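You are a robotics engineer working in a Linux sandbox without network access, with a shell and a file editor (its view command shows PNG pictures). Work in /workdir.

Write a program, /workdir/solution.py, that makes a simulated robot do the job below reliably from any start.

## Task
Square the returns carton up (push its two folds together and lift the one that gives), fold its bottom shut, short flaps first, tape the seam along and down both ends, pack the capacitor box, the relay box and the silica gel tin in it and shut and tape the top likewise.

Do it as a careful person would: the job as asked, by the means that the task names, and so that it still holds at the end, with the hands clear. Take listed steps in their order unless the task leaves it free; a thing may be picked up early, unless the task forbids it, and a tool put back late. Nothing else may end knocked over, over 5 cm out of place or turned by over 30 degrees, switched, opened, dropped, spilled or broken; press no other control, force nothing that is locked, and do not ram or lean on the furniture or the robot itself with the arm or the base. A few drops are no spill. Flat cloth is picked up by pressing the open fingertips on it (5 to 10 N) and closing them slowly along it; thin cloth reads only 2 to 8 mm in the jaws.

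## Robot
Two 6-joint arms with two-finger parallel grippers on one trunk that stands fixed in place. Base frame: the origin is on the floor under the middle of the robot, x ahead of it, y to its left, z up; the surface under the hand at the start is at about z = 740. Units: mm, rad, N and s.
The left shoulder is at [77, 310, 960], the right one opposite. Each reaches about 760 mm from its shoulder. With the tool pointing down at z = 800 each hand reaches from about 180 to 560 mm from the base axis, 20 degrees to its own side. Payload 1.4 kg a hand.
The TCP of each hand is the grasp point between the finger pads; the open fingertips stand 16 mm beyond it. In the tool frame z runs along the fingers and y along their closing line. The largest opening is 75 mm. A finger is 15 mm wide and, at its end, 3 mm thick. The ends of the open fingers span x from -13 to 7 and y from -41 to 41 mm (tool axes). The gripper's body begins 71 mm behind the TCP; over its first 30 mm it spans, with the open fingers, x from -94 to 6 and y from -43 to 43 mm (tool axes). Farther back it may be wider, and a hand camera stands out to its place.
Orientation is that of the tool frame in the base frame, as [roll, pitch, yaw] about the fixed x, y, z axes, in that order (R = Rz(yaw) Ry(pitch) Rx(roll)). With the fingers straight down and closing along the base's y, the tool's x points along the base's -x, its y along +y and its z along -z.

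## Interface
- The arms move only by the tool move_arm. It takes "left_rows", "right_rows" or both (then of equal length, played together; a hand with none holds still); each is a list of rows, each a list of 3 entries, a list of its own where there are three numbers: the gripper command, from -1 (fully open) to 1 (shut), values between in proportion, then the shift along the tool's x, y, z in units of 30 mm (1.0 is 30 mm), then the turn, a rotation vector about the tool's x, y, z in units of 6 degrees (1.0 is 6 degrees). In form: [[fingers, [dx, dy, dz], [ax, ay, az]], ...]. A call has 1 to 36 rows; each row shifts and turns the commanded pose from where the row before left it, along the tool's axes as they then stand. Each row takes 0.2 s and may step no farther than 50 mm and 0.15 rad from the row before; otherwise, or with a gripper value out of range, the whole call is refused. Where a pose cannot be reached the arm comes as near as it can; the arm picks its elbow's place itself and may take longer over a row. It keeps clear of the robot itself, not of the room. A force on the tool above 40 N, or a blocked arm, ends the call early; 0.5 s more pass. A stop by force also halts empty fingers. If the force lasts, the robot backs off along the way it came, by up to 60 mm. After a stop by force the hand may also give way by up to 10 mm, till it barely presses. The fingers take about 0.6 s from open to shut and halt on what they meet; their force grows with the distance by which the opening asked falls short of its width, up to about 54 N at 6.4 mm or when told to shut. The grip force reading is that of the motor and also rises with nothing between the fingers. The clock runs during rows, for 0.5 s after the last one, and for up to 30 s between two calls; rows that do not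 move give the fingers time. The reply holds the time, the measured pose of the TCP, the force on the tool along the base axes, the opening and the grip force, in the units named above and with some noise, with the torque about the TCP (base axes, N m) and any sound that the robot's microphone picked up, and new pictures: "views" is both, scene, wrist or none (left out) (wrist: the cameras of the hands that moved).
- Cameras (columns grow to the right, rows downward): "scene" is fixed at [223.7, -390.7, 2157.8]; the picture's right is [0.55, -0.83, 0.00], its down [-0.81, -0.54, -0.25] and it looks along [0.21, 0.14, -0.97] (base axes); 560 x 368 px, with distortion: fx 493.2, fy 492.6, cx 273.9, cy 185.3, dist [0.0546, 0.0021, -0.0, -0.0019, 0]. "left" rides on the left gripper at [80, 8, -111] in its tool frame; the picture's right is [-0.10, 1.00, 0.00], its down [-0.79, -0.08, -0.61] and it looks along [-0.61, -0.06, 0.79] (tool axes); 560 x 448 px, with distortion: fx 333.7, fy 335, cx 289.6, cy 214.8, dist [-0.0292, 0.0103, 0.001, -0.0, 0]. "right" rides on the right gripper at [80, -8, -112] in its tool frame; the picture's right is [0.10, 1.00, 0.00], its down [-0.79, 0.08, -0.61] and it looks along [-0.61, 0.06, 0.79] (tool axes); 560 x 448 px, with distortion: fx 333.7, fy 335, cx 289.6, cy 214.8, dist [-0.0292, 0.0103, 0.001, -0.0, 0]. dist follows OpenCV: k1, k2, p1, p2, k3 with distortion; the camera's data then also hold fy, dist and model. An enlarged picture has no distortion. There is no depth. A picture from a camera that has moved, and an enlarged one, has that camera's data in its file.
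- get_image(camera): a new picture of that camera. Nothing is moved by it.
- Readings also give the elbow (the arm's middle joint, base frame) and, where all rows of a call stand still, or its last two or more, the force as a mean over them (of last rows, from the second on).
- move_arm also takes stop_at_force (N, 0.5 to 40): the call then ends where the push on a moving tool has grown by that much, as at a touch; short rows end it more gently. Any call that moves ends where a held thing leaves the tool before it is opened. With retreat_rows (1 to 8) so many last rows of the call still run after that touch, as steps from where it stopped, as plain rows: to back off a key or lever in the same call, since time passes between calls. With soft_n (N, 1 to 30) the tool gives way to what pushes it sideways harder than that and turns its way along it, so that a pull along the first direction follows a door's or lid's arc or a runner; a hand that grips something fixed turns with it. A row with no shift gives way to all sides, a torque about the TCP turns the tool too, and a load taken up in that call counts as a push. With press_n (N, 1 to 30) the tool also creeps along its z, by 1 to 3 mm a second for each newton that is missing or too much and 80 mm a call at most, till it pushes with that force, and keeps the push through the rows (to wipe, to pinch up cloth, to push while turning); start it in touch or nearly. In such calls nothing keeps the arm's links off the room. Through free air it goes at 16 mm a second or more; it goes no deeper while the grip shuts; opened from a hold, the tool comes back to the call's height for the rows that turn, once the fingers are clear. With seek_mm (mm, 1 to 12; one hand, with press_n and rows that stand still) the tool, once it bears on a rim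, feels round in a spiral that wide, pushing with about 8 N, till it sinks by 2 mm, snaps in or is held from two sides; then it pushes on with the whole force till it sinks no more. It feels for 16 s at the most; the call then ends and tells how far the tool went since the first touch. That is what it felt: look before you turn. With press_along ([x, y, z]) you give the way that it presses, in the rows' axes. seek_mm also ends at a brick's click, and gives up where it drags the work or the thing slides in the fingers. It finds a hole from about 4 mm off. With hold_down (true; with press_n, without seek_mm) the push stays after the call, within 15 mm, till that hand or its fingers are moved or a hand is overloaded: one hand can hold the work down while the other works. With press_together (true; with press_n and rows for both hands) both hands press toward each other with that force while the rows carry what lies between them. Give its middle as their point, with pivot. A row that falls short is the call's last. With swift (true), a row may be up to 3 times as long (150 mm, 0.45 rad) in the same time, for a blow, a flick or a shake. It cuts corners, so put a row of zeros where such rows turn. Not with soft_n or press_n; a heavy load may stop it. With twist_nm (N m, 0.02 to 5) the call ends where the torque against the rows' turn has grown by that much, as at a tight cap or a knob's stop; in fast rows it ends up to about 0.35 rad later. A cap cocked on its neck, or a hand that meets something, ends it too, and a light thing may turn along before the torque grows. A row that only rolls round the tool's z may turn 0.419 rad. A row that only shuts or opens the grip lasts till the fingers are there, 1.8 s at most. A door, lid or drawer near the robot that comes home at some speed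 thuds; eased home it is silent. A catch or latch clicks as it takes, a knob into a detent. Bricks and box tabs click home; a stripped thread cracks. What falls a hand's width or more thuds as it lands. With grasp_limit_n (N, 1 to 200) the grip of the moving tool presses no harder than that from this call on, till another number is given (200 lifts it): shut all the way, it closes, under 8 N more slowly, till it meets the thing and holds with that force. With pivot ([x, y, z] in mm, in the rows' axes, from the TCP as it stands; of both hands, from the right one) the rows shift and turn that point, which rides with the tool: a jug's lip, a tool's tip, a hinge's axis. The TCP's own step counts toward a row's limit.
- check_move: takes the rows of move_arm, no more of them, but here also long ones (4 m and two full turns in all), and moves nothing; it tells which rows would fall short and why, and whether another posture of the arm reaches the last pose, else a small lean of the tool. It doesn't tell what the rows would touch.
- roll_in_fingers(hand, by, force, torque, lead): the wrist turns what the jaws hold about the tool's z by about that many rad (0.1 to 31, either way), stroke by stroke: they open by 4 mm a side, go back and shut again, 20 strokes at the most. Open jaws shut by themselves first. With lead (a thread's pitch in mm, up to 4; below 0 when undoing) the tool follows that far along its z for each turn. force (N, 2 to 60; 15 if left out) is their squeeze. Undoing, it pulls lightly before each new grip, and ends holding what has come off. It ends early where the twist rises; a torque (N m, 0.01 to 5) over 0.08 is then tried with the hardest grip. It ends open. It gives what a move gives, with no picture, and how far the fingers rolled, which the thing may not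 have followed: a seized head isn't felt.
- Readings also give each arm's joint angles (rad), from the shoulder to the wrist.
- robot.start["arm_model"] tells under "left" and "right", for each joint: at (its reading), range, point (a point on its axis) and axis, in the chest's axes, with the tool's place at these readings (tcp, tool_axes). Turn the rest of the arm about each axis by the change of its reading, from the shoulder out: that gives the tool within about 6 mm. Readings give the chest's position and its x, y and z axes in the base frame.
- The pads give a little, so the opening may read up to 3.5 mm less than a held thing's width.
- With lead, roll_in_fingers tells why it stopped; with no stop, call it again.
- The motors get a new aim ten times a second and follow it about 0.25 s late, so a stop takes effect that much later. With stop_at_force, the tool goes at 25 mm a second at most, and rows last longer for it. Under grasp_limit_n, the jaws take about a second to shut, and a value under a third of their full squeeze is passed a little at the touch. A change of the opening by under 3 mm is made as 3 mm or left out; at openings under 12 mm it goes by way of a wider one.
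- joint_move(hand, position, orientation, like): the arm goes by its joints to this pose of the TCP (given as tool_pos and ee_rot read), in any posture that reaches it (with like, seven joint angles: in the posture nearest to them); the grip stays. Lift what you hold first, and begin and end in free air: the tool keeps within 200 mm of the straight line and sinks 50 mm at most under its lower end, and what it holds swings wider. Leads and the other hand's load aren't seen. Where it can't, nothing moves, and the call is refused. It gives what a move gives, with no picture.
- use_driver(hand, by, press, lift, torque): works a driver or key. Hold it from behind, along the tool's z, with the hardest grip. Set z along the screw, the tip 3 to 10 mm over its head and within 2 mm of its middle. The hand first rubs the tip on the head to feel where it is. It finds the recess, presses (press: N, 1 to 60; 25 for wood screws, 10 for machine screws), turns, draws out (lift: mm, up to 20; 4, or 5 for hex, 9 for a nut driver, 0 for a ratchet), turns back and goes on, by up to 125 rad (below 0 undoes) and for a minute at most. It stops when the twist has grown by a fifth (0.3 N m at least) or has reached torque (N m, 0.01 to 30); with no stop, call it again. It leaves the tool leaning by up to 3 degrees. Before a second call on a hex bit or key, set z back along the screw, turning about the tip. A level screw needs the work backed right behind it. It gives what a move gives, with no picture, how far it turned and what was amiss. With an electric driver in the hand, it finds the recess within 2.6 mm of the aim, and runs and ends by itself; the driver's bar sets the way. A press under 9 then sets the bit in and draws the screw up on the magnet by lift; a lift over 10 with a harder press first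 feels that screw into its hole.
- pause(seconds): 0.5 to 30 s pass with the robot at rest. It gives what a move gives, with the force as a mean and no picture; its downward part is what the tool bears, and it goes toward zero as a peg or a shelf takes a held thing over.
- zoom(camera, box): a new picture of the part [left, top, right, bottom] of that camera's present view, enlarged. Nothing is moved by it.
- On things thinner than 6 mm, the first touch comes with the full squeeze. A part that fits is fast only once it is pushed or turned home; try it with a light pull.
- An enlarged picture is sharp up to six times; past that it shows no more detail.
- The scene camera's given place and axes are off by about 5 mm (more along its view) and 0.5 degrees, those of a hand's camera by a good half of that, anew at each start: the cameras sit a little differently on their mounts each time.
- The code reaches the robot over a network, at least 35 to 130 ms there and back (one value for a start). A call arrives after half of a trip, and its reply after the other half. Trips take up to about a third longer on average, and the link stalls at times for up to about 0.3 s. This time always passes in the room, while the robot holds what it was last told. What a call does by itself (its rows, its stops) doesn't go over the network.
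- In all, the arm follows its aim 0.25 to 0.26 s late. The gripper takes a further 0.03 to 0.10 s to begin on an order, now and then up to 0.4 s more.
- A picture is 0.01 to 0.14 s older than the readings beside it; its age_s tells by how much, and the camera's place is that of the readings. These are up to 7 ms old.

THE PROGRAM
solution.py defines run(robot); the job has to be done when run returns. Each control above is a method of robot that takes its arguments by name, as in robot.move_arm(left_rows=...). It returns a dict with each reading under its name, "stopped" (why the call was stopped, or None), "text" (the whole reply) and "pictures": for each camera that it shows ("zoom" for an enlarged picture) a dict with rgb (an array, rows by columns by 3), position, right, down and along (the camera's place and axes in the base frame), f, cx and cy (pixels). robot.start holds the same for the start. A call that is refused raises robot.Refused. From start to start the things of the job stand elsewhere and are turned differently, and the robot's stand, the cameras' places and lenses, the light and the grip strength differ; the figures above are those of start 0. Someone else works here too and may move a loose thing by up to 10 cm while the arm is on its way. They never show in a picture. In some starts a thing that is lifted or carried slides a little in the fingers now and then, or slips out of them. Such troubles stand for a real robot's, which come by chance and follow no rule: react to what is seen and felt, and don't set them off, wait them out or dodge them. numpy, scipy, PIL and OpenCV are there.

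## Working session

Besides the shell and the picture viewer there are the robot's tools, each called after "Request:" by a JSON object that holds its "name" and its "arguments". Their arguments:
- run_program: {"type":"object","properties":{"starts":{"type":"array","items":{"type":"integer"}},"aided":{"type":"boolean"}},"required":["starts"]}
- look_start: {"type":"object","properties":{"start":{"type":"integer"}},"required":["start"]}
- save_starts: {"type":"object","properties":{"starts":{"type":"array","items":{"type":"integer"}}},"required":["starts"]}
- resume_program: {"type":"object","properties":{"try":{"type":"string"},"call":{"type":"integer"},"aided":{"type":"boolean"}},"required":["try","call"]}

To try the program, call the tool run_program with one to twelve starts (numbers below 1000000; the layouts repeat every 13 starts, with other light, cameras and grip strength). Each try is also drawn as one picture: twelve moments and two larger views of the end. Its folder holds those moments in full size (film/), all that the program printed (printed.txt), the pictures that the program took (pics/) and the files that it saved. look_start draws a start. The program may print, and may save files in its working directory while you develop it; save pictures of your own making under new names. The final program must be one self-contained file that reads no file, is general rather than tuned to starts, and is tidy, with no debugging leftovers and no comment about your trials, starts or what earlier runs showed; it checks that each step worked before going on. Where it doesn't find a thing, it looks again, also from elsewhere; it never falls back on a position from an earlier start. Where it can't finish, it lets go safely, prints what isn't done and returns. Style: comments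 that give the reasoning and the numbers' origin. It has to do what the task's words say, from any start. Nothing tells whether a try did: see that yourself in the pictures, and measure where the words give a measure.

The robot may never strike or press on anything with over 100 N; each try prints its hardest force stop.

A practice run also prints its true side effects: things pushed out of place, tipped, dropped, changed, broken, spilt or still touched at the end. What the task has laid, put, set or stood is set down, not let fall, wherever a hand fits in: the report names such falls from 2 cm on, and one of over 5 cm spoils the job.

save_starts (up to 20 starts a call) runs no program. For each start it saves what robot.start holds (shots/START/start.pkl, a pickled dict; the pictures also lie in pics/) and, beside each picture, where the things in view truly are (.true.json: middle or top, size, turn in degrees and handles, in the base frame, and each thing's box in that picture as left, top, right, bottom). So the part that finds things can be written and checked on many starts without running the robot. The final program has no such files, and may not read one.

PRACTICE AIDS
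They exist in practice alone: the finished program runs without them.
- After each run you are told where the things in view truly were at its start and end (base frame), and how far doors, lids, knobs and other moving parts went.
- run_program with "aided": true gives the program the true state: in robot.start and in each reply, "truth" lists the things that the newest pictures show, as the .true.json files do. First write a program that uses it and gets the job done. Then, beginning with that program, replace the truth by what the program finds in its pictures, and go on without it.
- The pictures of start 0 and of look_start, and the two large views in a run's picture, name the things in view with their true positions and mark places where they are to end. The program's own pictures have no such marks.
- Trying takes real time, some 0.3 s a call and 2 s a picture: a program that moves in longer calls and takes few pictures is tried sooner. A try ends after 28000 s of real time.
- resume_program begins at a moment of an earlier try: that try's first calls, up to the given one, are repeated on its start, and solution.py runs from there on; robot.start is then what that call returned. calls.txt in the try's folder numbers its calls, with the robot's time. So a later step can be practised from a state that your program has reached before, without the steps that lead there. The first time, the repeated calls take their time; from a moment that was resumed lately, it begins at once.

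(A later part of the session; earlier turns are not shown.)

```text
Trying to stand it up: the hands cannot get at the carton to shift it.
Not done: stand it up, square it up, fold the bottom's short flaps, fold the bottom's far flap, fold the bottom's near flap, tape the bottom, turn it over, pack the capacitor box, pack the relay box, pack the silica gel tin, fold the top's short flaps, fold the top's far flap, fold the top's near flap, tape the top, put the tape gun back.

start 187: the program ran to its end; ended at 1606 s after 651 calls; force stops 0; side effects: none; picture: runs/136_start187/film.png
truly, at the start (base frame, mm): returns carton middle [468.0, -130.0, 742.0], turned -85.0 degrees; capacitor box middle [630.0, 83.0, 769.0], turned -83.0 degrees; returns carton inside top [424.0, -133.0, 828.0], turned -85.0 degrees; relay box middle [538.0, 147.0, 766.0], turned -92.0 degrees; silica gel tin middle [425.0, 216.0, 771.0], turned 142.0 degrees; returns carton left bottom flap middle [376.0, -102.0, 749.0], turned to 0.0 degrees (shut 90.0, open 0.0); returns carton front bottom flap middle [375.0, -137.0, 742.0], turned to 0.0 degrees (shut 90.0, open 0.0); returns carton left wall middle [466.0, -95.0, 749.0], turned to 2.0 degrees (shut 90.0, open 0.0); returns carton back bottom flap middle [389.0, -306.0, 752.0], turned to 0.0 degrees (shut 90.0, open 0.0); returns carton back wall middle [482.0, -299.0, 752.0], turned to 178.0 degrees (shut 90.0, open 0.0); returns carton left top flap middle [555.0, -87.0, 749.0], turned to 0.0 degrees (shut 90.0, open 0.0); returns carton front top flap middle [562.0, -122.0, 742.0], turned to 0.0 degrees (shut 90.0, open 0.0); returns carton back top flap middle [576.0, -291.0, 752.0], turned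 to 0.0 degrees (shut 90.0, open 0.0); returns board middle [536.0, 147.0, 744.0], turned -92.0 degrees
truly, at the end (base frame, mm): returns carton middle [526.0, -127.0, 792.0], turned -50.0 degrees; returns carton left wall middle [381.0, -89.0, 792.0], turned to 89.5 degrees (shut 90.0, open 0.0); returns carton left top flap middle [409.0, -122.0, 839.0], turned to 90.0 degrees (shut 90.0, open 0.0); returns carton left bottom flap middle [409.0, -122.0, 745.0], turned to 89.7 degrees (shut 90.0, open 0.0); returns carton back top flap middle [426.0, -211.0, 843.0], turned to 90.2 degrees (shut 90.0, open 0.0); returns carton front top flap middle [492.0, -154.0, 843.0], turned to 90.3 degrees (shut 90.0, open 0.0); returns carton back wall middle [393.0, -239.0, 792.0], turned to 90.5 degrees (shut 90.0, open 0.0); returns carton back bottom flap middle [426.0, -211.0, 742.0], turned to 90.0 degrees (shut 90.0, open 0.0); returns carton front bottom flap middle [492.0, -154.0, 742.0], turned to 90.0 degrees (shut 90.0, open 0.0); red tape gun middle [555.0, -596.0, 769.0], turned 5.0 degrees; returns carton right top flap middle [509.0, -243.0, 839.0], turned to 90.0 degrees (shut 90.0, open 0.0); returns board middle [536.0, 147.0, 744.0], turned -92.0 degrees; returns carton right wall middle [537.0, -276.0, 792.0], turned to 89.5 degrees (shut 90.0, open 0.0)
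truly, parts that move: returns carton left bottom flap turns from 90 (shut) to 0 (open) degrees: 0 at the start, -18.4 to 124.3 on the way, 89.7 at the end; returns carton front bottom flap turns from 90 (shut) to 0 (open) degrees: 0 at the start, -26.9 to 90.3 on the way, 90 at the end; returns carton left wall turns from 90 (shut) to 0 (open) degrees: 2 at the start, 2 to 127.2 on the way, 89.5 at the end; returns carton back bottom flap turns from 90 (shut) to 0 (open) degrees: 0 at the start, -11.4 to 90.3 on the way, 90 at the end; returns carton back wall turns from 90 (shut) to 0 (open) degrees: 178 at the start, 52.8 to 178 on the way, 90.5 at the end; returns carton left top flap turns from 90 (shut) to 0 (open) degrees: 0 at the start, 0 to 114.3 on the way, 90 at the end; returns carton front top flap turns from 90 (shut) to 0 (open) degrees: 0 at the start, -18.1 to 90.3 on the way, 90.3 at the end; returns carton back top flap turns from 90 (shut) to 0 (open) degrees: 0 at the start, -18.9 to 90.3 on the way, 90.2 at the end
Trying to pack the relay box: the relay box is not where it was.
Trying to pack the relay box: the relay box is not in the hand.
Trying to pack the relay box: the relay box is not in the hand.
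Trying to pack the relay box: the relay box is not in the hand.
Trying to pack the relay box: the relay box is not in the hand.
The carton is packed and taped.

start 188: the program ran to its end; ended at 1877 s after 737 calls; force stops 0; side effects: none; picture: runs/136_start188/film.png
truly, at the start (base frame, mm): returns carton middle [491.0, -7.0, 742.0], turned -85.0 degrees; capacitor box middle [599.0, 328.0, 769.0], turned -21.0 degrees; returns carton inside top [446.0, -11.0, 828.0], turned -85.0 degrees; relay box middle [494.0, 263.0, 766.0], turned -79.0 degrees; silica gel tin middle [611.0, 190.0, 769.0], turned -178.0 degrees; returns carton front bottom flap middle [397.0, -15.0, 742.0], turned to 0.0 degrees (shut 90.0, open 0.0); returns carton left bottom flap middle [398.0, 21.0, 749.0], turned to 0.0 degrees (shut 90.0, open 0.0); returns carton back bottom flap middle [412.0, -184.0, 752.0], turned to 0.0 degrees (shut 90.0, open 0.0); returns carton left wall middle [488.0, 28.0, 749.0], turned to 2.0 degrees (shut 90.0, open 0.0); returns carton back wall middle [505.0, -176.0, 752.0], turned to 178.0 degrees (shut 90.0, open 0.0); returns carton left top flap middle [578.0, 36.0, 749.0], turned to 0.0 degrees (shut 90.0, open 0.0); returns carton front top flap middle [584.0, 1.0, 742.0], turned to 0.0 degrees (shut 90.0, open 0.0); returns carton back top flap middle [599.0, -168.0, 752.0], turned to 0.0 degrees (shut 90.0, open 0.0); returns board middle [492.0, 263.0, 744.0], turned -79.0 degrees
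truly, at the end (base frame, mm): returns carton middle [533.0, -114.0, 792.0], turned -45.0 degrees; returns carton left top flap middle [417.0, -120.0, 839.0], turned to 90.0 degrees (shut 90.0, open 0.0); returns carton left wall middle [386.0, -89.0, 792.0], turned to 89.7 degrees (shut 90.0, open 0.0); returns carton back top flap middle [441.0, -207.0, 843.0], turned to 90.2 degrees (shut 90.0, open 0.0); returns carton left bottom flap middle [417.0, -120.0, 745.0], turned to 89.7 degrees (shut 90.0, open 0.0); returns carton front top flap middle [502.0, -145.0, 843.0], turned to 90.3 degrees (shut 90.0, open 0.0); red tape gun middle [485.0, -470.0, 769.0], turned -13.0 degrees; returns carton back wall middle [410.0, -237.0, 792.0], turned to 90.3 degrees (shut 90.0, open 0.0); returns carton right top flap middle [527.0, -232.0, 839.0], turned to 90.0 degrees (shut 90.0, open 0.0); returns carton back bottom flap middle [441.0, -207.0, 742.0], turned to 90.0 degrees (shut 90.0, open 0.0); returns carton right wall middle [557.0, -262.0, 792.0], turned to 89.7 degrees (shut 90.0, open 0.0); returns carton front bottom flap middle [502.0, -145.0, 742.0], turned to 90.0 degrees (shut 90.0, open 0.0); returns board middle [492.0, 263.0, 744.0], turned -79.0 degrees
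truly, parts that move: returns carton front bottom flap turns from 90 (shut) to 0 (open) degrees: 0 at the start, -24.2 to 90.3 on the way, 90 at the end; returns carton left bottom flap turns from 90 (shut) to 0 (open) degrees: 0 at the start, -19.5 to 114.5 on the way, 89.7 at the end; returns carton back bottom flap turns from 90 (shut) to 0 (open) degrees: 0 at the start, -11.2 to 90.3 on the way, 90 at the end; returns carton left wall turns from 90 (shut) to 0 (open) degrees: 2 at the start, 2 to 129.6 on the way, 89.7 at the end; returns carton back wall turns from 90 (shut) to 0 (open) degrees: 178 at the start, 50.4 to 178 on the way, 90.3 at the end; returns carton left top flap turns from 90 (shut) to 0 (open) degrees: 0 at the start, 0 to 102.8 on the way, 90 at the end; returns carton front top flap turns from 90 (shut) to 0 (open) degrees: 0 at the start, -16.2 to 90.3 on the way, 90.3 at the end; returns carton back top flap turns from 90 (shut) to 0 (open) degrees: 0 at the start, -17.7 to 90.3 on the way, 90.2 at the end
Trying to tape the bottom: the tape does not cover the seam and both ends.
Trying to tape the bottom: the tape does not cover the seam and both ends.
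Trying to pack the silica gel tin: the silica gel tin is not where it was.
The carton is packed and taped.

start 189: the program ran to its end; ended at 1234 s after 504 calls; force stops 0; side effects: none; picture: runs/136_start189/film.png
truly, at the start (base frame, mm): returns carton middle [315.0, -110.0, 742.0], turned -92.0 degrees; capacitor box middle [507.0, 168.0, 769.0], turned -67.0 degrees; returns carton inside top [271.0, -108.0, 828.0], turned -92.0 degrees; relay box middle [387.0, 141.0, 766.0], turned -81.0 degrees; silica gel tin middle [274.0, 119.0, 771.0], turned 143.0 degrees; returns carton back wall middle [309.0, -279.0, 752.0], turned to 178.0 degrees (shut 90.0, open 0.0); returns board middle [385.0, 141.0, 744.0], turned -81.0 degrees; returns carton back top flap middle [403.0, -283.0, 752.0], turned to 0.0 degrees (shut 90.0, open 0.0); returns carton front top flap middle [409.0, -113.0, 742.0], turned to 0.0 degrees (shut 90.0, open 0.0); returns carton left wall middle [317.0, -74.0, 749.0], turned to 2.0 degrees (shut 90.0, open 0.0); returns carton left top flap middle [406.0, -78.0, 749.0], turned to 0.0 degrees (shut 90.0, open 0.0); returns carton back bottom flap middle [215.0, -276.0, 752.0], turned to 0.0 degrees (shut 90.0, open 0.0); returns carton front bottom flap middle [222.0, -106.0, 742.0], turned to 0.0 degrees (shut 90.0, open 0.0); returns carton left bottom flap middle [227.0, -71.0, 749.0], turned to 0.0 degrees (shut 90.0, open 0.0); leaflet middle [775.0, -238.0, 873.0], turned -101.0 degrees
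truly, at the end (base frame, mm): returns carton middle [528.0, -173.0, 792.0], turned -88.0 degrees; capacitor box middle [414.0, -151.0, 768.0], turned 93.0 degrees; returns carton inside top [441.0, -176.0, 748.0], turned -88.0 degrees; relay box middle [263.0, 110.0, 766.0], turned -78.0 degrees; silica gel tin middle [212.0, 107.0, 763.0], turned 153.0 degrees; returns board middle [385.0, 141.0, 744.0], turned -81.0 degrees; red tape gun middle [546.0, -588.0, 789.0], turned 95.0 degrees; returns carton right top flap middle [446.0, -301.0, 882.0], turned to 0.0 degrees (shut 90.0, open 0.0); returns carton left top flap middle [436.0, -58.0, 882.0], turned to 0.2 degrees (shut 90.0, open 0.0); returns carton left wall middle [436.0, -58.0, 792.0], turned to 87.7 degrees (shut 90.0, open 0.0); returns carton right wall middle [446.0, -301.0, 792.0], turned to 87.7 degrees (shut 90.0, open 0.0); returns carton left bottom flap middle [440.0, -101.0, 746.0], turned to 89.9 degrees (shut 90.0, open 0.0); returns carton back top flap middle [355.0, -186.0, 886.0], turned to 0.9 degrees (shut 90.0, open 0.0); returns carton back wall middle [355.0, -186.0, 792.0], turned to 92.3 degrees (shut 90.0, open 0.0); returns carton back bottom flap middle [398.0, -184.0, 742.0], turned to 90.2 degrees (shut 90.0, open 0.0); returns carton right bottom flap middle [443.0, -258.0, 746.0], turned to 89.9 degrees (shut 90.0, open 0.0)
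truly, parts that move: returns carton back wall turns from 90 (shut) to 0 (open) degrees: 178 at the start, 54.2 to 178 on the way, 92.3 at the end; returns carton back top flap turns from 90 (shut) to 0 (open) degrees: 0 at the start, -0.6 to 8.8 on the way, 0.9 at the end; returns carton front top flap turns from 90 (shut) to 0 (open) degrees: 0 at the start, -6.3 to 8.1 on the way, -0.2 at the end; returns carton left wall turns from 90 (shut) to 0 (open) degrees: 2 at the start, 2 to 125.8 on the way, 87.7 at the end; returns carton left top flap turns from 90 (shut) to 0 (open) degrees: 0 at the start, 0 to 0.7 on the way, 0.2 at the end; returns carton back bottom flap turns from 90 (shut) to 0 (open) degrees: 0 at the start, -10.3 to 90.3 on the way, 90.2 at the end; returns carton front bottom flap turns from 90 (shut) to 0 (open) degrees: 0 at the start, -27.3 to 90.3 on the way, 90.2 at the end; returns carton left bottom flap turns from 90 (shut) to 0 (open) degrees: 0 at the start, -18.2 to 120.3 on the way, 89.9 at the end
Trying to tape the bottom: an arm was stopped on its way.
Trying to pack the relay box: the relay box is not where it was.
Trying to pack the relay box: the relay box is not in the hand.
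Trying to pack the relay box: the relay box is not in the hand.
Trying to pack the relay box: the relay box is not in the hand.
Trying to pack the relay box: a finger came down on the relay box.
Trying to pack the relay box: a finger came down on the relay box.
Trying to pack the relay box: a finger came down on the relay box.
Not done: pack the relay box, pack the silica gel tin, fold the top's short flaps, fold the top's far flap, fold the top's near flap, tape the top, put the tape gun back.

start 190: the program ran to its end; ended at 1370 s after 493 calls; force stops 0; side effects: none; picture: runs/136_start190/film.png
truly, at the start (base frame, mm): returns carton middle [435.0, -225.0, 742.0], turned -92.0 degrees; capacitor box middle [573.0, 7.0, 769.0], turned 3.0 degrees; returns carton inside top [390.0, -223.0, 828.0], turned -92.0 degrees; relay box middle [480.0, 104.0, 766.0], turned -108.0 degrees; silica gel tin middle [401.0, 76.0, 771.0], turned 65.0 degrees; returns carton left bottom flap middle [346.0, -186.0, 749.0], turned to 0.0 degrees (shut 90.0, open 0.0); returns carton front bottom flap middle [341.0, -221.0, 742.0], turned to 0.0 degrees (shut 90.0, open 0.0); returns carton left wall middle [436.0, -189.0, 749.0], turned to 2.0 degrees (shut 90.0, open 0.0); returns carton back bottom flap middle [335.0, -391.0, 752.0], turned to 0.0 degrees (shut 90.0, open 0.0); returns carton back wall middle [428.0, -394.0, 752.0], turned to 178.0 degrees (shut 90.0, open 0.0); returns carton left top flap middle [526.0, -193.0, 749.0], turned to 0.0 degrees (shut 90.0, open 0.0); returns carton front top flap middle [528.0, -228.0, 742.0], turned to 0.0 degrees (shut 90.0, open 0.0); returns carton back top flap middle [522.0, -398.0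, 752.0], turned to 0.0 degrees (shut 90.0, open 0.0); returns board middle [478.0, 105.0, 744.0], turned -108.0 degrees
truly, at the end (base frame, mm): returns carton middle [518.0, -124.0, 792.0], turned -52.0 degrees; returns carton left wall middle [375.0, -83.0, 792.0], turned to 88.8 degrees (shut 90.0, open 0.0); returns carton left top flap middle [402.0, -116.0, 839.0], turned to 90.0 degrees (shut 90.0, open 0.0); returns carton left bottom flap middle [402.0, -116.0, 745.0], turned to 89.7 degrees (shut 90.0, open 0.0); returns carton front top flap middle [483.0, -151.0, 843.0], turned to 90.3 degrees (shut 90.0, open 0.0); returns carton back top flap middle [417.0, -207.0, 843.0], turned to 90.2 degrees (shut 90.0, open 0.0); returns board middle [478.0, 105.0, 744.0], turned -108.0 degrees; returns carton back wall middle [382.0, -233.0, 792.0], turned to 91.2 degrees (shut 90.0, open 0.0); red tape gun middle [475.0, -649.0, 769.0], turned 8.0 degrees; returns carton front bottom flap middle [483.0, -151.0, 742.0], turned to 90.0 degrees (shut 90.0, open 0.0); returns carton back bottom flap middle [417.0, -207.0, 742.0], turned to 90.0 degrees (shut 90.0, open 0.0); returns carton right top flap middle [498.0, -241.0, 839.0], turned to 90.0 degrees (shut 90.0, open 0.0); returns carton right wall middle [525.0, -275.0, 792.0], turned to 88.8 degrees (shut 90.0, open 0.0)
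truly, parts that move: returns carton left bottom flap turns from 90 (shut) to 0 (open) degrees: 0 at the start, -18.2 to 121.6 on the way, 89.7 at the end; returns carton front bottom flap turns from 90 (shut) to 0 (open) degrees: 0 at the start, -25.8 to 90.3 on the way, 90 at the end; returns carton left wall turns from 90 (shut) to 0 (open) degrees: 2 at the start, 2 to 127.8 on the way, 88.8 at the end; returns carton back bottom flap turns from 90 (shut) to 0 (open) degrees: 0 at the start, -10.1 to 90.3 on the way, 90 at the end; returns carton back wall turns from 90 (shut) to 0 (open) degrees: 178 at the start, 52.2 to 178 on the way, 91.2 at the end; returns carton left top flap turns from 90 (shut) to 0 (open) degrees: 0 at the start, 0 to 111.6 on the way, 90 at the end; returns carton front top flap turns from 90 (shut) to 0 (open) degrees: 0 at the start, -21.2 to 90.3 on the way, 90.3 at the end; returns carton back top flap turns from 90 (shut) to 0 (open) degrees: 0 at the start, -18.2 to 90.3 on the way, 90.2 at the end
The carton is packed and taped.

start 191: the program ran to its end; ended at 1015 s after 432 calls; force stops 0; side effects: none; picture: runs/136_start191/film.png
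truly, at the start (base frame, mm): returns carton middle [453.0, -290.0, 742.0], turned -6.0 degrees; capacitor box middle [602.0, 11.0, 768.0], turned -33.0 degrees; returns carton inside top [448.0, -335.0, 828.0], turned -6.0 degrees; relay box middle [466.0, 74.0, 766.0], turned -95.0 degrees; silica gel tin middle [348.0, 63.0, 771.0], turned 110.0 degrees; returns carton left wall middle [418.0, -287.0, 749.0], turned to 2.0 degrees (shut 90.0, open 0.0); returns carton left bottom flap middle [409.0, -376.0, 749.0], turned to 0.0 degrees (shut 90.0, open 0.0); returns carton left top flap middle [427.0, -197.0, 749.0], turned to 0.0 degrees (shut 90.0, open 0.0); returns carton front bottom flap middle [444.0, -384.0, 742.0], turned to 0.0 degrees (shut 90.0, open 0.0); returns carton front top flap middle [462.0, -197.0, 742.0], turned to 0.0 degrees (shut 90.0, open 0.0); returns board middle [464.0, 74.0, 744.0], turned -95.0 degrees; returns carton back wall middle [622.0, -307.0, 752.0], turned to 178.0 degrees (shut 90.0, open 0.0); returns carton back bottom flap middle [613.0, -400.0, 752.0], turned to 0.0 degrees (shut 90.0, open 0.0); returns carton back top flap middle [631.0, -214.0, 752.0], turned to 0.0 degrees (shut 90.0, open 0.0)
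truly, at the end (base frame, mm): returns carton middle [529.0, -165.0, 792.0], turned -84.0 degrees; capacitor box middle [652.0, -36.0, 761.0], turned -40.0 degrees; returns carton inside top [443.0, -174.0, 748.0], turned -84.0 degrees; relay box middle [466.0, 74.0, 766.0], turned -95.0 degrees; silica gel tin middle [348.0, 63.0, 771.0], turned 110.0 degrees; red tape gun middle [425.0, -526.0, 769.0], turned 50.0 degrees; returns carton right top flap middle [455.0, -297.0, 882.0], turned to 1.4 degrees (shut 90.0, open 0.0); returns carton left top flap middle [431.0, -55.0, 882.0], turned to 0.2 degrees (shut 90.0, open 0.0); returns carton right wall middle [455.0, -298.0, 792.0], turned to 88.1 degrees (shut 90.0, open 0.0); returns board middle [464.0, 74.0, 744.0], turned -95.0 degrees; returns carton back top flap middle [358.0, -188.0, 886.0], turned to 1.0 degrees (shut 90.0, open 0.0); returns carton left wall middle [430.0, -55.0, 792.0], turned to 88.1 degrees (shut 90.0, open 0.0); returns carton right bottom flap middle [450.0, -255.0, 746.0], turned to 89.9 degrees (shut 90.0, open 0.0); returns carton back wall middle [357.0, -188.0, 792.0], turned to 91.9 degrees (shut 90.0, open 0.0); returns carton front top flap middle [529.0, -165.0, 886.0], turned to 0.2 degrees (shut 90.0, open 0.0); returns carton back bottom flap middle [400.0, -184.0, 742.0], turned to 90.2 degrees (shut 90.0, open 0.0)
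truly, parts that move: returns carton left wall turns from 90 (shut) to 0 (open) degrees: 2 at the start, 2 to 129.2 on the way, 88.1 at the end; returns carton left bottom flap turns from 90 (shut) to 0 (open) degrees: 0 at the start, -19.4 to 123.5 on the way, 89.9 at the end; returns carton left top flap turns from 90 (shut) to 0 (open) degrees: 0 at the start, 0 to 0.4 on the way, 0.2 at the end; returns carton front bottom flap turns from 90 (shut) to 0 (open) degrees: 0 at the start, -30.2 to 90.3 on the way, 90.2 at the end; returns carton front top flap turns from 90 (shut) to 0 (open) degrees: 0 at the start, -3.8 to 5.9 on the way, 0.2 at the end; returns carton back wall turns from 90 (shut) to 0 (open) degrees: 178 at the start, 50.8 to 178 on the way, 91.9 at the end; returns carton back bottom flap turns from 90 (shut) to 0 (open) degrees: 0 at the start, -11.8 to 90.3 on the way, 90.2 at the end; returns carton back top flap turns from 90 (shut) to 0 (open) degrees: 0 at the start, 0 to 6.8 on the way, 1 at the end
Trying to pack the capacitor box: the capacitor box is not where it was.
Trying to pack the capacitor box: the capacitor box had to be drawn within reach.
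Trying to pack the capacitor box: the capacitor box had to be drawn within reach.
Trying to pack the capacitor box: the capacitor box had to be drawn within reach.
Trying to pack the capacitor box: the capacitor box had to be drawn within reach.
Trying to pack the capacitor box: the capacitor box had to be drawn within reach.
Trying to pack the capacitor box: the capacitor box had to be drawn within reach.
Not done: pack the capacitor box, pack the relay box, pack the silica gel tin, fold the top's short flaps, fold the top's far flap, fold the top's near flap, tape the top, put the tape gun back.

start 192: the program ran to its end; ended at 1375 s after 513 calls; force stops 0; side effects: none; picture: runs/136_start192/film.png
truly, at the start (base frame, mm): returns carton middle [425.0, -95.0, 742.0], turned -68.0 degrees; capacitor box middle [579.0, 131.0, 769.0], turned 138.0 degrees; returns carton inside top [383.0, -112.0, 828.0], turned -68.0 degrees; relay box middle [448.0, 200.0, 766.0], turned -92.0 degrees; silica gel tin middle [369.0, 128.0, 771.0], turned -112.0 degrees; returns carton left bottom flap middle [328.0, -96.0, 749.0], turned to 0.0 degrees (shut 90.0, open 0.0); returns carton front bottom flap middle [337.0, -130.0, 742.0], turned to 0.0 degrees (shut 90.0, open 0.0); returns carton left wall middle [412.0, -63.0, 749.0], turned to 2.0 degrees (shut 90.0, open 0.0); returns carton back bottom flap middle [400.0, -288.0, 752.0], turned to 0.0 degrees (shut 90.0, open 0.0); returns board middle [446.0, 200.0, 744.0], turned -92.0 degrees; returns carton left top flap middle [495.0, -30.0, 749.0], turned to 0.0 degrees (shut 90.0, open 0.0); returns carton front top flap middle [512.0, -61.0, 742.0], turned to 0.0 degrees (shut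 90.0, open 0.0); returns carton back wall middle [487.0, -253.0, 752.0], turned to 178.0 degrees (shut 90.0, open 0.0); returns carton back top flap middle [574.0, -219.0, 752.0], turned to 0.0 degrees (shut 90.0, open 0.0)
truly, at the end (base frame, mm): returns carton middle [507.0, -120.0, 792.0], turned -51.0 degrees; returns carton left top flap middle [392.0, -113.0, 839.0], turned to 90.0 degrees (shut 90.0, open 0.0); returns carton left wall middle [364.0, -80.0, 792.0], turned to 88.7 degrees (shut 90.0, open 0.0); returns carton left bottom flap middle [392.0, -113.0, 745.0], turned to 89.7 degrees (shut 90.0, open 0.0); returns carton front top flap middle [473.0, -147.0, 843.0], turned to 90.3 degrees (shut 90.0, open 0.0); returns carton back top flap middle [407.0, -204.0, 843.0], turned to 90.2 degrees (shut 90.0, open 0.0); returns carton back wall middle [373.0, -231.0, 792.0], turned to 91.3 degrees (shut 90.0, open 0.0); returns carton right top flap middle [489.0, -237.0, 839.0], turned to 90.0 degrees (shut 90.0, open 0.0); returns carton front bottom flap middle [473.0, -147.0, 742.0], turned to 90.0 degrees (shut 90.0, open 0.0); returns carton back bottom flap middle [407.0, -204.0, 742.0], turned to 90.0 degrees (shut 90.0, open 0.0); returns carton right wall middle [516.0, -271.0, 792.0], turned to 88.7 degrees (shut 90.0, open 0.0); returns board middle [446.0, 200.0, 744.0], turned -92.0 degrees; red tape gun middle [492.0, -526.0, 769.0], turned -15.0 degrees
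truly, parts that move: returns carton left bottom flap turns from 90 (shut) to 0 (open) degrees: 0 at the start, -18.7 to 125.9 on the way, 89.7 at the end; returns carton front bottom flap turns from 90 (shut) to 0 (open) degrees: 0 at the start, -26.8 to 90.3 on the way, 90 at the end; returns carton left wall turns from 90 (shut) to 0 (open) degrees: 2 at the start, 2 to 129.2 on the way, 88.7 at the end; returns carton back bottom flap turns from 90 (shut) to 0 (open) degrees: 0 at the start, -11.5 to 90.3 on the way, 90 at the end; returns carton left top flap turns from 90 (shut) to 0 (open) degrees: 0 at the start, 0 to 115.1 on the way, 90 at the end; returns carton front top flap turns from 90 (shut) to 0 (open) degrees: 0 at the start, -17.3 to 90.3 on the way, 90.3 at the end; returns carton back wall turns from 90 (shut) to 0 (open) degrees: 178 at the start, 50.8 to 178 on the way, 91.3 at the end; returns carton back top flap turns from 90 (shut) to 0 (open) degrees: 0 at the start, -19.9 to 90.3 on the way, 90.2 at the end
The carton is packed and taped.

start 193: the program ran to its end; ended at 1354 s after 534 calls; force stops 0; side effects: none; picture: runs/136_start193/film.png
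truly, at the start (base frame, mm): returns carton middle [520.0, -140.0, 742.0], turned -90.0 degrees; capacitor box middle [646.0, 77.0, 769.0], turned -45.0 degrees; returns carton inside top [475.0, -140.0, 828.0], turned -90.0 degrees; relay box middle [532.0, 140.0, 766.0], turned -90.0 degrees; silica gel tin middle [417.0, 123.0, 771.0], turned 75.0 degrees; returns carton front bottom flap middle [426.0, -140.0, 742.0], turned to 0.0 degrees (shut 90.0, open 0.0); returns carton left bottom flap middle [430.0, -105.0, 749.0], turned to 0.0 degrees (shut 90.0, open 0.0); returns carton back bottom flap middle [426.0, -310.0, 752.0], turned to 0.0 degrees (shut 90.0, open 0.0); returns carton left wall middle [520.0, -105.0, 749.0], turned to 2.0 degrees (shut 90.0, open 0.0); returns carton back wall middle [520.0, -310.0, 752.0], turned to 178.0 degrees (shut 90.0, open 0.0); returns carton left top flap middle [610.0, -105.0, 749.0], turned to 0.0 degrees (shut 90.0, open 0.0); returns carton front top flap middle [614.0, -140.0, 742.0], turned to 0.0 degrees (shut 90.0, open 0.0); returns carton back top flap middle [614.0, -310.0, 752.0], turned to 0.0 degrees (shut 90.0, open 0.0)
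truly, at the end (base frame, mm): returns carton middle [521.0, -119.0, 792.0], turned -52.0 degrees; returns carton left wall middle [379.0, -77.0, 792.0], turned to 88.9 degrees (shut 90.0, open 0.0); returns carton left top flap middle [406.0, -111.0, 839.0], turned to 90.0 degrees (shut 90.0, open 0.0); returns carton left bottom flap middle [406.0, -111.0, 745.0], turned to 89.7 degrees (shut 90.0, open 0.0); returns carton front top flap middle [487.0, -146.0, 843.0], turned to 90.3 degrees (shut 90.0, open 0.0); returns carton back top flap middle [420.0, -201.0, 843.0], turned to 90.2 degrees (shut 90.0, open 0.0); returns carton front bottom flap middle [487.0, -146.0, 742.0], turned to 90.0 degrees (shut 90.0, open 0.0); returns board middle [530.0, 140.0, 744.0], turned -90.0 degrees; returns carton back bottom flap middle [420.0, -201.0, 742.0], turned to 90.0 degrees (shut 90.0, open 0.0); returns carton back wall middle [386.0, -228.0, 792.0], turned to 91.1 degrees (shut 90.0, open 0.0); red tape gun middle [543.0, -584.0, 769.0], turned -1.0 degrees; returns carton right top flap middle [501.0, -236.0, 839.0], turned to 90.0 degrees (shut 90.0, open 0.0); returns carton right wall middle [528.0, -270.0, 792.0], turned to 88.9 degrees (shut 90.0, open 0.0)
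truly, parts that move: returns carton front bottom flap turns from 90 (shut) to 0 (open) degrees: 0 at the start, -25.7 to 90.3 on the way, 90 at the end; returns carton left bottom flap turns from 90 (shut) to 0 (open) degrees: 0 at the start, -19.1 to 125.4 on the way, 89.7 at the end; returns carton back bottom flap turns from 90 (shut) to 0 (open) degrees: 0 at the start, -9.6 to 90.3 on the way, 90 at the end; returns carton left wall turns from 90 (shut) to 0 (open) degrees: 2 at the start, 2 to 127.2 on the way, 88.9 at the end; returns carton back wall turns from 90 (shut) to 0 (open) degrees: 178 at the start, 52.8 to 178 on the way, 91.1 at the end; returns carton left top flap turns from 90 (shut) to 0 (open) degrees: 0 at the start, 0 to 116.4 on the way, 90 at the end; returns carton front top flap turns from 90 (shut) to 0 (open) degrees: 0 at the start, -14.7 to 90.3 on the way, 90.3 at the end; returns carton back top flap turns from 90 (shut) to 0 (open) degrees: 0 at the start, -18.4 to 90.3 on the way, 90.2 at the end
Trying to pack the relay box: the relay box is not where it was.
The carton is packed and taped.

start 194: the program ran to its end; ended at 1478 s after 581 calls; force stops 0; side effects: none; picture: runs/136_start194/film.png
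truly, at the start (base frame, mm): capacitor box middle [714.0, 235.0, 765.0], turned -141.0 degrees; returns carton inside top [435.0, -142.0, 828.0], turned -91.0 degrees; relay box middle [562.0, 145.0, 766.0], turned -66.0 degrees; silica gel tin middle [528.0, 26.0, 768.0], turned 131.0 degrees; returns carton left bottom flap middle [390.0, -106.0, 749.0], turned to 0.0 degrees (shut 90.0, open 0.0); returns carton front bottom flap middle [386.0, -141.0, 742.0], turned to 0.0 degrees (shut 90.0, open 0.0); returns carton left wall middle [480.0, -107.0, 749.0], turned to 2.0 degrees (shut 90.0, open 0.0); returns carton back bottom flap middle [384.0, -311.0, 752.0], turned to 0.0 degrees (shut 90.0, open 0.0); returns carton back wall middle [478.0, -312.0, 752.0], turned to 178.0 degrees (shut 90.0, open 0.0); returns carton left top flap middle [570.0, -108.0, 749.0], turned to 0.0 degrees (shut 90.0, open 0.0); returns carton front top flap middle [573.0, -143.0, 742.0], turned to 0.0 degrees (shut 90.0, open 0.0); returns carton back top flap middle [571.0, -313.0, 752.0], turned to 0.0 degrees (shut 90.0, open 0.0)
truly, at the end (base frame, mm): returns carton middle [532.0, -116.0, 792.0], turned -52.0 degrees; returns carton left wall middle [390.0, -74.0, 792.0], turned to 88.7 degrees (shut 90.0, open 0.0); returns carton left top flap middle [417.0, -108.0, 839.0], turned to 90.0 degrees (shut 90.0, open 0.0); returns carton left bottom flap middle [417.0, -108.0, 745.0], turned to 89.7 degrees (shut 90.0, open 0.0); returns carton front top flap middle [498.0, -142.0, 843.0], turned to 90.3 degrees (shut 90.0, open 0.0); returns carton back top flap middle [431.0, -198.0, 843.0], turned to 90.2 degrees (shut 90.0, open 0.0); returns carton front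 bottom flap middle [498.0, -142.0, 742.0], turned to 90.0 degrees (shut 90.0, open 0.0); returns carton back wall middle [397.0, -225.0, 792.0], turned to 91.3 degrees (shut 90.0, open 0.0); returns carton back bottom flap middle [431.0, -198.0, 742.0], turned to 90.0 degrees (shut 90.0, open 0.0); red tape gun middle [548.0, -576.0, 769.0], turned -4.0 degrees; returns board middle [560.0, 145.0, 744.0], turned -66.0 degrees; returns carton right top flap middle [512.0, -233.0, 839.0], turned to 90.0 degrees (shut 90.0, open 0.0); returns carton right wall middle [539.0, -267.0, 792.0], turned to 88.7 degrees (shut 90.0, open 0.0)
truly, parts that move: returns carton left bottom flap turns from 90 (shut) to 0 (open) degrees: 0 at the start, -20 to 122.3 on the way, 89.7 at the end; returns carton front bottom flap turns from 90 (shut) to 0 (open) degrees: 0 at the start, -24.6 to 90.3 on the way, 90 at the end; returns carton left wall turns from 90 (shut) to 0 (open) degrees: 2 at the start, 2 to 130.2 on the way, 88.7 at the end; returns carton back bottom flap turns from 90 (shut) to 0 (open) degrees: 0 at the start, -10.7 to 90.3 on the way, 90 at the end; returns carton back wall turns from 90 (shut) to 0 (open) degrees: 178 at the start, 49.8 to 178 on the way, 91.3 at the end; returns carton left top flap turns from 90 (shut) to 0 (open) degrees: 0 at the start, 0 to 113.2 on the way, 90 at the end; returns carton front top flap turns from 90 (shut) to 0 (open) degrees: 0 at the start, -13.9 to 90.3 on the way, 90.3 at the end; returns carton back top flap turns from 90 (shut) to 0 (open) degrees: 0 at the start, -17.2 to 90.3 on the way, 90.2 at the end
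Trying to tape the bottom: the roller has lost its way on the carton.
Trying to pack the silica gel tin: the silica gel tin is not where it was.
The carton is packed and taped.

start 195: the program ran to its end; ended at 1345 s after 512 calls; force stops 0; side effects: none; picture: runs/136_start195/film.png
truly, at the start (base frame, mm): capacitor box middle [608.0, 157.0, 769.0], turned 88.0 degrees; returns carton inside top [480.0, -129.0, 828.0], turned -115.0 degrees; relay box middle [476.0, 171.0, 766.0], turned -70.0 degrees; silica gel tin middle [333.0, 102.0, 767.0], turned -41.0 degrees; returns carton back bottom flap middle [364.0, -262.0, 752.0], turned to 0.0 degrees (shut 90.0, open 0.0); returns carton front bottom flap middle [435.0, -108.0, 742.0], turned to 0.0 degrees (shut 90.0, open 0.0); returns carton left bottom flap middle [453.0, -78.0, 749.0], turned to 0.0 degrees (shut 90.0, open 0.0); returns carton back wall middle [449.0, -302.0, 752.0], turned to 178.0 degrees (shut 90.0, open 0.0); returns carton left wall middle [535.0, -116.0, 749.0], turned to 2.0 degrees (shut 90.0, open 0.0); returns carton back top flap middle [534.0, -341.0, 752.0], turned to 0.0 degrees (shut 90.0, open 0.0); returns carton front top flap middle [605.0, -187.0, 742.0], turned to 0.0 degrees (shut 90.0, open 0.0); returns carton left top flap middle [617.0, -154.0, 749.0], turned to 0.0 degrees (shut 90.0, open 0.0); returns board middle [474.0, 170.0, 744.0], turned -70.0 degrees
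truly, at the end (base frame, mm): returns carton middle [520.0, -121.0, 792.0], turned -54.0 degrees; returns carton left wall middle [379.0, -75.0, 792.0], turned to 88.8 degrees (shut 90.0, open 0.0); returns carton left top flap middle [405.0, -109.0, 839.0], turned to 90.0 degrees (shut 90.0, open 0.0); returns carton left bottom flap middle [405.0, -109.0, 745.0], turned to 89.7 degrees (shut 90.0, open 0.0); returns board middle [474.0, 170.0, 744.0], turned -70.0 degrees; returns carton front top flap middle [485.0, -146.0, 843.0], turned to 90.3 degrees (shut 90.0, open 0.0); returns carton back top flap middle [417.0, -200.0, 843.0], turned to 90.2 degrees (shut 90.0, open 0.0); returns carton front bottom flap middle [485.0, -146.0, 742.0], turned to 90.0 degrees (shut 90.0, open 0.0); returns carton back bottom flap middle [417.0, -200.0, 742.0], turned to 90.0 degrees (shut 90.0, open 0.0); returns carton back wall middle [382.0, -226.0, 792.0], turned to 91.2 degrees (shut 90.0, open 0.0); red tape gun middle [466.0, -606.0, 769.0], turned -4.0 degrees; returns carton right top flap middle [497.0, -237.0, 839.0], turned to 90.0 degrees (shut 90.0, open 0.0); returns carton right wall middle [523.0, -272.0, 792.0], turned to 88.8 degrees (shut 90.0, open 0.0)
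truly, parts that move: returns carton back bottom flap turns from 90 (shut) to 0 (open) degrees: 0 at the start, -11.9 to 90.3 on the way, 90 at the end; returns carton front bottom flap turns from 90 (shut) to 0 (open) degrees: 0 at the start, -26.7 to 90.3 on the way, 90 at the end; returns carton left bottom flap turns from 90 (shut) to 0 (open) degrees: 0 at the start, -19.9 to 122.7 on the way, 89.7 at the end; returns carton back wall turns from 90 (shut) to 0 (open) degrees: 178 at the start, 49.9 to 178 on the way, 91.2 at the end; returns carton left wall turns from 90 (shut) to 0 (open) degrees: 2 at the start, 2 to 130.1 on the way, 88.8 at the end; returns carton back top flap turns from 90 (shut) to 0 (open) degrees: 0 at the start, -18.2 to 90.3 on the way, 90.2 at the end; returns carton front top flap turns from 90 (shut) to 0 (open) degrees: 0 at the start, -20.1 to 90.3 on the way, 90.3 at the end; returns carton left top flap turns from 90 (shut) to 0 (open) degrees: 0 at the start, 0 to 113.8 on the way, 90 at the end
The carton is packed and taped.
```

```bash
cd /workdir; for d in runs/136_*; do echo "== $d"; cut -c1-150 $d/printed.txt; done
```

```text
== runs/136_start184
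The carton is packed and taped.
== runs/136_start185
The carton is packed and taped.
== runs/136_start186
Trying to stand it up: the hands cannot get at the carton to shift it.
Trying to stand it up: the hands cannot get at the carton to shift it.
Trying to stand it up: the hands cannot get at the carton to shift it.
Trying to stand it up: the hands cannot get at the carton to shift it.
Trying to stand it up: the hands cannot get at the carton to shift it.
Trying to stand it up: the hands cannot get at the carton to shift it.
Trying to stand it up: the hands cannot get at the carton to shift it.
Not done: stand it up, square it up, fold the bottom's short flaps, fold the bottom's far flap, fold the bottom's near flap, tape the bottom, turn it 
== runs/136_start187
Trying to pack the relay box: the relay box is not where it was.
Trying to pack the relay box: the relay box is not in the hand.
Trying to pack the relay box: the relay box is not in the hand.
Trying to pack the relay box: the relay box is not in the hand.
Trying to pack the relay box: the relay box is not in the hand.
The carton is packed and taped.
== runs/136_start188
Trying to tape the bottom: the tape does not cover the seam and both ends.
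Trying to tape the bottom: the tape does not cover the seam and both ends.
Trying to pack the silica gel tin: the silica gel tin is not where it was.
The carton is packed and taped.
== runs/136_start189
Trying to tape the bottom: an arm was stopped on its way.
Trying to pack the relay box: the relay box is not where it was.
Trying to pack the relay box: the relay box is not in the hand.
Trying to pack the relay box: the relay box is not in the hand.
Trying to pack the relay box: the relay box is not in the hand.
Trying to pack the relay box: a finger came down on the relay box.
Trying to pack the relay box: a finger came down on the relay box.
Trying to pack the relay box: a finger came down on the relay box.
Not done: pack the relay box, pack the silica gel tin, fold the top's short flaps, fold the top's far flap, fold the top's near flap, tape the top, pu
== runs/136_start190
The carton is packed and taped.
== runs/136_start191
Trying to pack the capacitor box: the capacitor box is not where it was.
Trying to pack the capacitor box: the capacitor box had to be drawn within reach.
Trying to pack the capacitor box: the capacitor box had to be drawn within reach.
Trying to pack the capacitor box: the capacitor box had to be drawn within reach.
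Trying to pack the capacitor box: the capacitor box had to be drawn within reach.
Trying to pack the capacitor box: the capacitor box had to be drawn within reach.
Trying to pack the capacitor box: the capacitor box had to be drawn within reach.
Not done: pack the capacitor box, pack the relay box, pack the silica gel tin, fold the top's short flaps, fold the top's far flap, fold the top's nea
== runs/136_start192
The carton is packed and taped.
== runs/136_start193
Trying to pack the relay box: the relay box is not where it was.
The carton is packed and taped.
== runs/136_start194
Trying to tape the bottom: the roller has lost its way on the carton.
Trying to pack the silica gel tin: the silica gel tin is not where it was.
The carton is packed and taped.
== runs/136_start195
The carton is packed and taped.
```

```bash
cd /workdir; cat src/i_packing.py; sed -n '/^class Good/,/^class Gun:/p' src/c_things.py
```

```text
class Packing(Bench):
    """Packs the goods. The right hand reaches into the carton; the left one passes it what lies too far."""
    # Places (u, v) on the carton's floor that the hand can reach between the upright flaps.
    SLOTS = {"capacitor box": (-42, -29), "relay box": (-42, 40), "silica gel tin": (58, -12)}
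    LEANS = (0, 10, 20, 30, 40, 50, -15)

    def hold_rooms(self, hand, goods, holds, boxes):
        """The room for each hold (columns) on each of some goods (rows), on it and above it."""
        p, R = stack(good.pose(hold) for good in goods for hold in holds)
        rooms = [self.arms.room(hand, p + by, R, boxes, -1) for by in (0 * Z, 50 * Z, R @ vec(20, 0, -75))]
        return np.min(rooms, 0).reshape(len(goods), len(holds))

    def best_hold(self, hand, good, lean, boxes):
        """The best hold with this lean, and its worth: the room, less a share for being askew.
        Jaws that are up to 24 degrees off a box's sides still pull it straight as they shut."""
        headings = range(0, 360, 15) if good.round else [way + off for way in (0, 180) for off in (0, -12, 12, -24, 24)]
        holds = list(itertools.product(headings, [lean], (0, -10, 10, -20, 20)))
        askew = [0.35 * abs(side) + 0.3 * abs(wrap(heading, 180)) * (not good.round) for heading, _, side in holds]
        worth = np.minimum(self.hold_rooms(hand, [good], holds, boxes)[0], 15) - askew
        return worth.max(), holds[worth.argmax()]

    def slot(self, name):
        """The places that a good passes on its way down into the carton, where it ends in its slot."""
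        carton, (u, v), height = self.carton, self.SLOTS[name], Good.SIZES[name][2]
        return [Good(name, carton.at(u, share * v, 8 + height + up), carton.yaw + 90)
                for up, share in ((215, 0), (170, 0), (125, 0), (80, 0), (60, 1), (0, 1))]

    def find_good(self, name):
        """Looks for a good with the scene camera, and where that fails, with the left hand's."""
        self.goods[name] = None
        self.eyes.make_way(grid(np.arange(260, 740, 40), np.arange(-80, 400, 40)), self.boxes())
        self.goods[name] = self.spot_good(self.eyes.view(), name)
        for x, y in ((480, 120), (630, 120), (630, 280), (480, 280), (330, 200), (340, 40), (560, -10)):
            if self.goods[name]:
                return
            spot = vec(x, y, TABLE_Z + 6 + Good.SIZES[name][2])
            good, score = match_rim(self.eyes.peer("left", spot, Z, self.boxes(), [210]), Good(name, spot, 0), 110, 2.0, 88)
            self.goods[name] = good if score > 0.55 else None
        self.expect(self.goods[name], "the %s is not to be found" % name)

    def take_good(self, hand, name, hold):
        arms, guess = self.arms, self.goods[name]
        p, R = guess.pose(hold)
        arms.travel({hand: (p + R @ vec(20, 0, -75), R)}, self.boxes(), {hand: -1})
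        seen, score = match_solid(self.eyes.from_hand(hand), guess)
        self.expect(self.in_place(score > 0.45, guess.top), "the %s is not where it was" % name)
        x, y, _ = (seen.top - guess.top) * (score > 0.33)
        good = self.goods[name] = guess.moved(x, y)
        self.expect(arms.move({hand: good.pose(hold, 38)}, step=12), "the %s is out of reach" % name)
        arms.make_up(hand)
        # The lower fingertip feels for what the good stands on; both then shut some 12 mm above that.
        tilt = 41 * abs(np.sin(hold[2] * DEG))
        level = good.top[2] - good.size[2] + tilt
        self.expect(arms.land(hand, level + 6, 75) < level + 24, "a finger came down on the %s" % name)
        arms.move({hand: arms.shifted(hand, (5 + max(12 - tilt, 0)) * Z)}, step=5)
        arms.fingers({hand: 1}, 7, grasp_limit_n=12)  # no harder than is good for a light box
        self.held[hand], arms.load[hand] = (good, hold), good.balls(hold)
        above = {hand: arms.shifted(hand, 55 * Z)}
        if not arms.move(above, step=8):  # a box that settles in the jaws ends the move as if it had left them
            arms.move(above, step=8)
        self.mind_good(hand)

    def mind_good(self, hand):
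        good = self.held[hand][0]  # held askew, it reads wider than it is
        self.expect(-6 < self.arms.width(hand) - good.size[1] < 12, "the %s is not in the hand" % good.name)

    def put_good(self, hand, good, hold, away):
        """Lowers a good until it stands, and lets go. `away` is where the hand goes from there."""
        arms = self.arms
        arms.move({hand: good.pose(hold, 25)}, step=10)
        arms.land(hand, good.top[2] - 18, 55)
        self.expect(arms.pose(hand)[0][2] - good.pose(hold)[0][2] < 22, "the %s came down on something" % good.name)
        self.expect(arms.width(hand) > 20, "the %s is not in the hand" % good.name)
        arms.fingers({hand: max(1 - (max(arms.width(hand), good.size[1]) + 10) / 37.5, -1)})
        del self.held[hand]
        arms.load[hand] = NOTHING
        arms.move({hand: arms.shifted(hand, 30 * Z)}, *[{hand: pose} for pose in away], step=15)

    def draw_out(self, good, boxes):
        """Drags a good that lies too far out, or hemmed in, to where the left hand can take it."""
        def worth(way):
            clear = min(box_gaps((good.top + share * way + good.rim()[0] - 15 * Z, 0), boxes).min() for share in (0.5, 1))
            return max(self.best_hold("left", good.moved(*way[:2]), lean, boxes)[0] for lean in (0, 20, 40)) + 10 * min(clear, 0)

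        self.drag("left", good.top, 20, max((length * way for length in (40, 80) for way in CIRCLE[::4]), key=worth), 11)

    def pass_on(self, name, lean, boxes):
        """The left hand sets a good where the right one can take it with this lean."""
        good = self.goods[name]
        places = [Good(name, vec(x, y, TABLE_Z + 4 + good.size[2]), yaw) for x in range(300, 511, 30) for y in range(-70, 171, 30)
                  for yaw in ([0] if good.round else range(0, 180, 30)) if x > self.table.near + 35]
        gaps = np.array([box_gaps((place.top + place.rim()[0] - 20 * Z, 0), boxes).min() for place in places])
        places = [place for place, gap in zip(places, gaps) if gap > max(min(gaps.max() - 5, 27), 10)] or [good]
        headings = range(0, 360, 45 if good.round else 180)
        taking = self.hold_rooms("right", places, [(heading, lean, 0) for heading in headings], boxes).max(1)
        # On the bare mat a good stands straighter than on the edge of the board.
        bare = np.array([self.table.gap(place.top + place.rim()[0]).min() > 0 for place in places])
        plans = []
        for own in self.LEANS:
            worth, hold = self.best_hold("left", good, own, boxes)
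            # A good that comes down tilted by 12 degrees turns flat in the jaws.
            holds = [(heading, own - tilt, 0) for tilt in (0, 12) for heading in headings]
            putting = self.hold_rooms("left", places, holds, boxes).clip(max=18) - [0.4 * (own - lean) for _, lean, _ in holds]
            scores = np.minimum(np.minimum(putting.max(1), taking), 18) + 4 * bare
            best = scores.argmax()
            plans.append((min(worth + 6, scores[best]) + 0.2 * worth - 0.03 * abs(own), hold, scores[best], places[best], holds[putting[best].argmax()]))
        _, hold, room, place, put = max(plans, key=lambda plan: plan[0])
        if self.hold_rooms("left", [good], [hold], boxes) < -2:
            self.draw_out(good, boxes)
            raise Trouble("the %s had to be drawn within reach" % name)
        if room < 7 and not self.stands_at(self.carton, FOLD_SPOTS[-3:]):
            self.bring(FOLD_SPOTS[-3:])
            raise Trouble("there was no room to pass the %s on" % name)
        self.take_good("left", name, hold)
        self.arms.travel({"left": place.pose(put, 55)}, self.boxes(), step=25)
        self.put_good("left", place, put, [place.pose(put, 70)])
        self.goods[name] = place

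    def pack(self, name):
        arms = self.arms
        self.look()
        self.bring(FOLD_SPOTS)
        if self.trial or not self.goods[name]:
            self.find_good(name)
        way = self.slot(name)
        holds = list(itertools.product((0, 180), range(10, 36, 5), (0, -6, 6, -12, 12)))
        rooms = arms.room("right", *stack(good.pose(hold) for good in way for hold in holds), self.carton.well(), -0.6).reshape(len(way), -1)
        # Brushing a flap from the inside does no harm, but coming down on its edge does.
        worth = np.minimum(rooms[:4].min(0), 20) + np.minimum(rooms[4:].min(0), 6) - np.abs(holds) @ vec(0, 0.05, 0.3)
        hold = holds[worth.argmax()]
        good, self.goods[name] = self.goods[name], None
        boxes, self.goods[name] = self.boxes(), good
        if self.best_hold("right", good, hold[1], boxes)[0] < 8:
            self.pass_on(name, hold[1], boxes)
        taking = self.best_hold("right", self.goods[name], hold[1], boxes)[1]
        in_use = np.vstack([self.goods[name].top + 240 * CIRCLE, self.carton.rim()])
        self.eyes.make_way(in_use, self.boxes(), ["left"], [self.goods[name].pose(taking, 35)])
        self.take_good("right", name, taking)
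        arms.travel({"right": way[0].pose(hold)}, self.boxes(), step=25)
        self.mind_good("right")
        self.expect(self.still_there(), "the carton has been moved")
        self.expect(arms.move(*[{"right": good.pose(hold)} for good in way[1:4]], step=10, stop_at_force=12), "the hand met a flap's edge")
        arms.move({"right": way[4].pose(hold)}, step=6)
        self.put_good("right", way[5], hold, [good.pose(hold) for good in way[4::-1]])
        del self.goods[name]
class Good:
    """One of the things to be packed, by the middle of its top face and its yaw."""
    SIZES = {"capacitor box": vec(110, 54, 42), "relay box": vec(100, 48, 36), "silica gel tin": vec(52, 52, 47)}

    def __init__(self, name, top, yaw):
        self.name, self.top, self.yaw, self.size = name, top, yaw, self.SIZES[name]
        self.round = self.size[0] == self.size[1]

    def moved(self, x=0.0, y=0.0, yaw=0.0):
        return Good(self.name, self.top + vec(x, y, 0), self.yaw + yaw)

    def boxes(self):
        return [box(self.top - Z * self.size[2] / 2, self.size, turn(Z, self.yaw * DEG))]

    def pose(self, hold, up=0.0):
        """The hand's pose for a hold (heading, lean, side), with the fingertips 24 mm below the top."""
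        heading, lean, side = hold
        return self.top + (up - 8) * Z, down(self.yaw + heading, lean, side)

    def balls(self, hold):
        """The good in the tool's frame, once it is held."""
        middles = np.outer((-1, 0, 1), X) * (self.size[0] - self.size[1]) / 2 + (8 - self.size[2] / 2) * Z
        return np.c_[middles @ down(0, hold[1]), [30] * 3]

    def rim(self):
        """Points round the top face, from its middle, and their outward normals, side by side."""
        if self.round:
            return 25.6 * CIRCLE, CIRCLE
        axes, along = turn(Z, self.yaw * DEG), np.linspace(-0.85, 0.85, 8)[:, None]
        sides = [(X, Y), (Y, -X), (-X, -Y), (-Y, X)]
        points = np.vstack([(normal + along * way) * self.size / 2 for normal, way in sides])
        return points @ axes.T, np.repeat([normal for normal, _ in sides], 8, 0) @ axes.T

    def edges(self, eye):
        """Points on those edges that an eye sees, from the middle of the top face, and the ways that they run."""
        (rim, normals), height = self.rim(), self.size[2] * Z
        facing = ((eye - self.top - rim) * normals).sum(1) > 15
        # Upright edges lie where one side is in sight and the next is not, and at the corner between two such sides.
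        turns = np.flatnonzero((facing | np.roll(facing, 1)) & (np.arange(32) % 8 == 0) if not self.round else facing != np.roll(facing, 1))
        posts = rim[turns] if self.round else (normals[turns] + normals[turns - 1]) @ turn(Z, self.yaw * DEG) * self.size / 2 @ turn(Z, -self.yaw * DEG)
        upright = (posts[:, None] - np.linspace(0.15, 0.85, 6)[:, None] * height).reshape(-1, 3)
        ways = np.cross(Z, normals)
        return np.vstack([rim, rim[facing] - height, upright]), np.vstack([ways, ways[facing], np.tile(Z, (len(upright), 1))])


class Gun:
```

```bash
cd /workdir; for s in 186 187 189 191; do echo $s; ls runs/136_start$s/pics | grep png | tr '\n' ' ' | sed 's/\.png//g' | rev | cut -c1-$([ $s = 187 ] && echo 1000 || echo 620) | rev; echo; done; sed -n 75,238p src/b_motion.py | grep -n "def " 
```

```text
186

187

189

191

1:    def move(self, *stations, step=20.0, swing=0.1, settle=1, **options):
14:    def wait(self, seconds):
17:    def shifted(self, hand, by):
21:    def fingers(self, grips, rows=3, **options):
25:    def make_up(self, hand):
31:    def land(self, hand, level, drop=50, force=6):
41:    def room(self, hand, p, R, boxes, grip=None, other=None, pinched=()):
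54:    def least_room(self, hand, poses, boxes, grip=None, other=None):
57:    def easiest(self, hand, options, poses, boxes, grip=None, enough=10.0):
61:    def route(self, hand, goal, other, boxes, margin):
67:        def gaps(q):
71:        def clearance(q):
74:        def spread(way, apart):
80:        def free(*way):
128:    def reset(self, hand):
136:    def travel(self, goals, boxes, grips=None, margin=22.0, step=42.0):bash: rev: command not found
bash: rev: command not found
bash: rev: command not found
bash: rev: command not found
bash: rev: command not found
bash: rev: command not found
bash: rev: command not found
bash: rev: command not found
```

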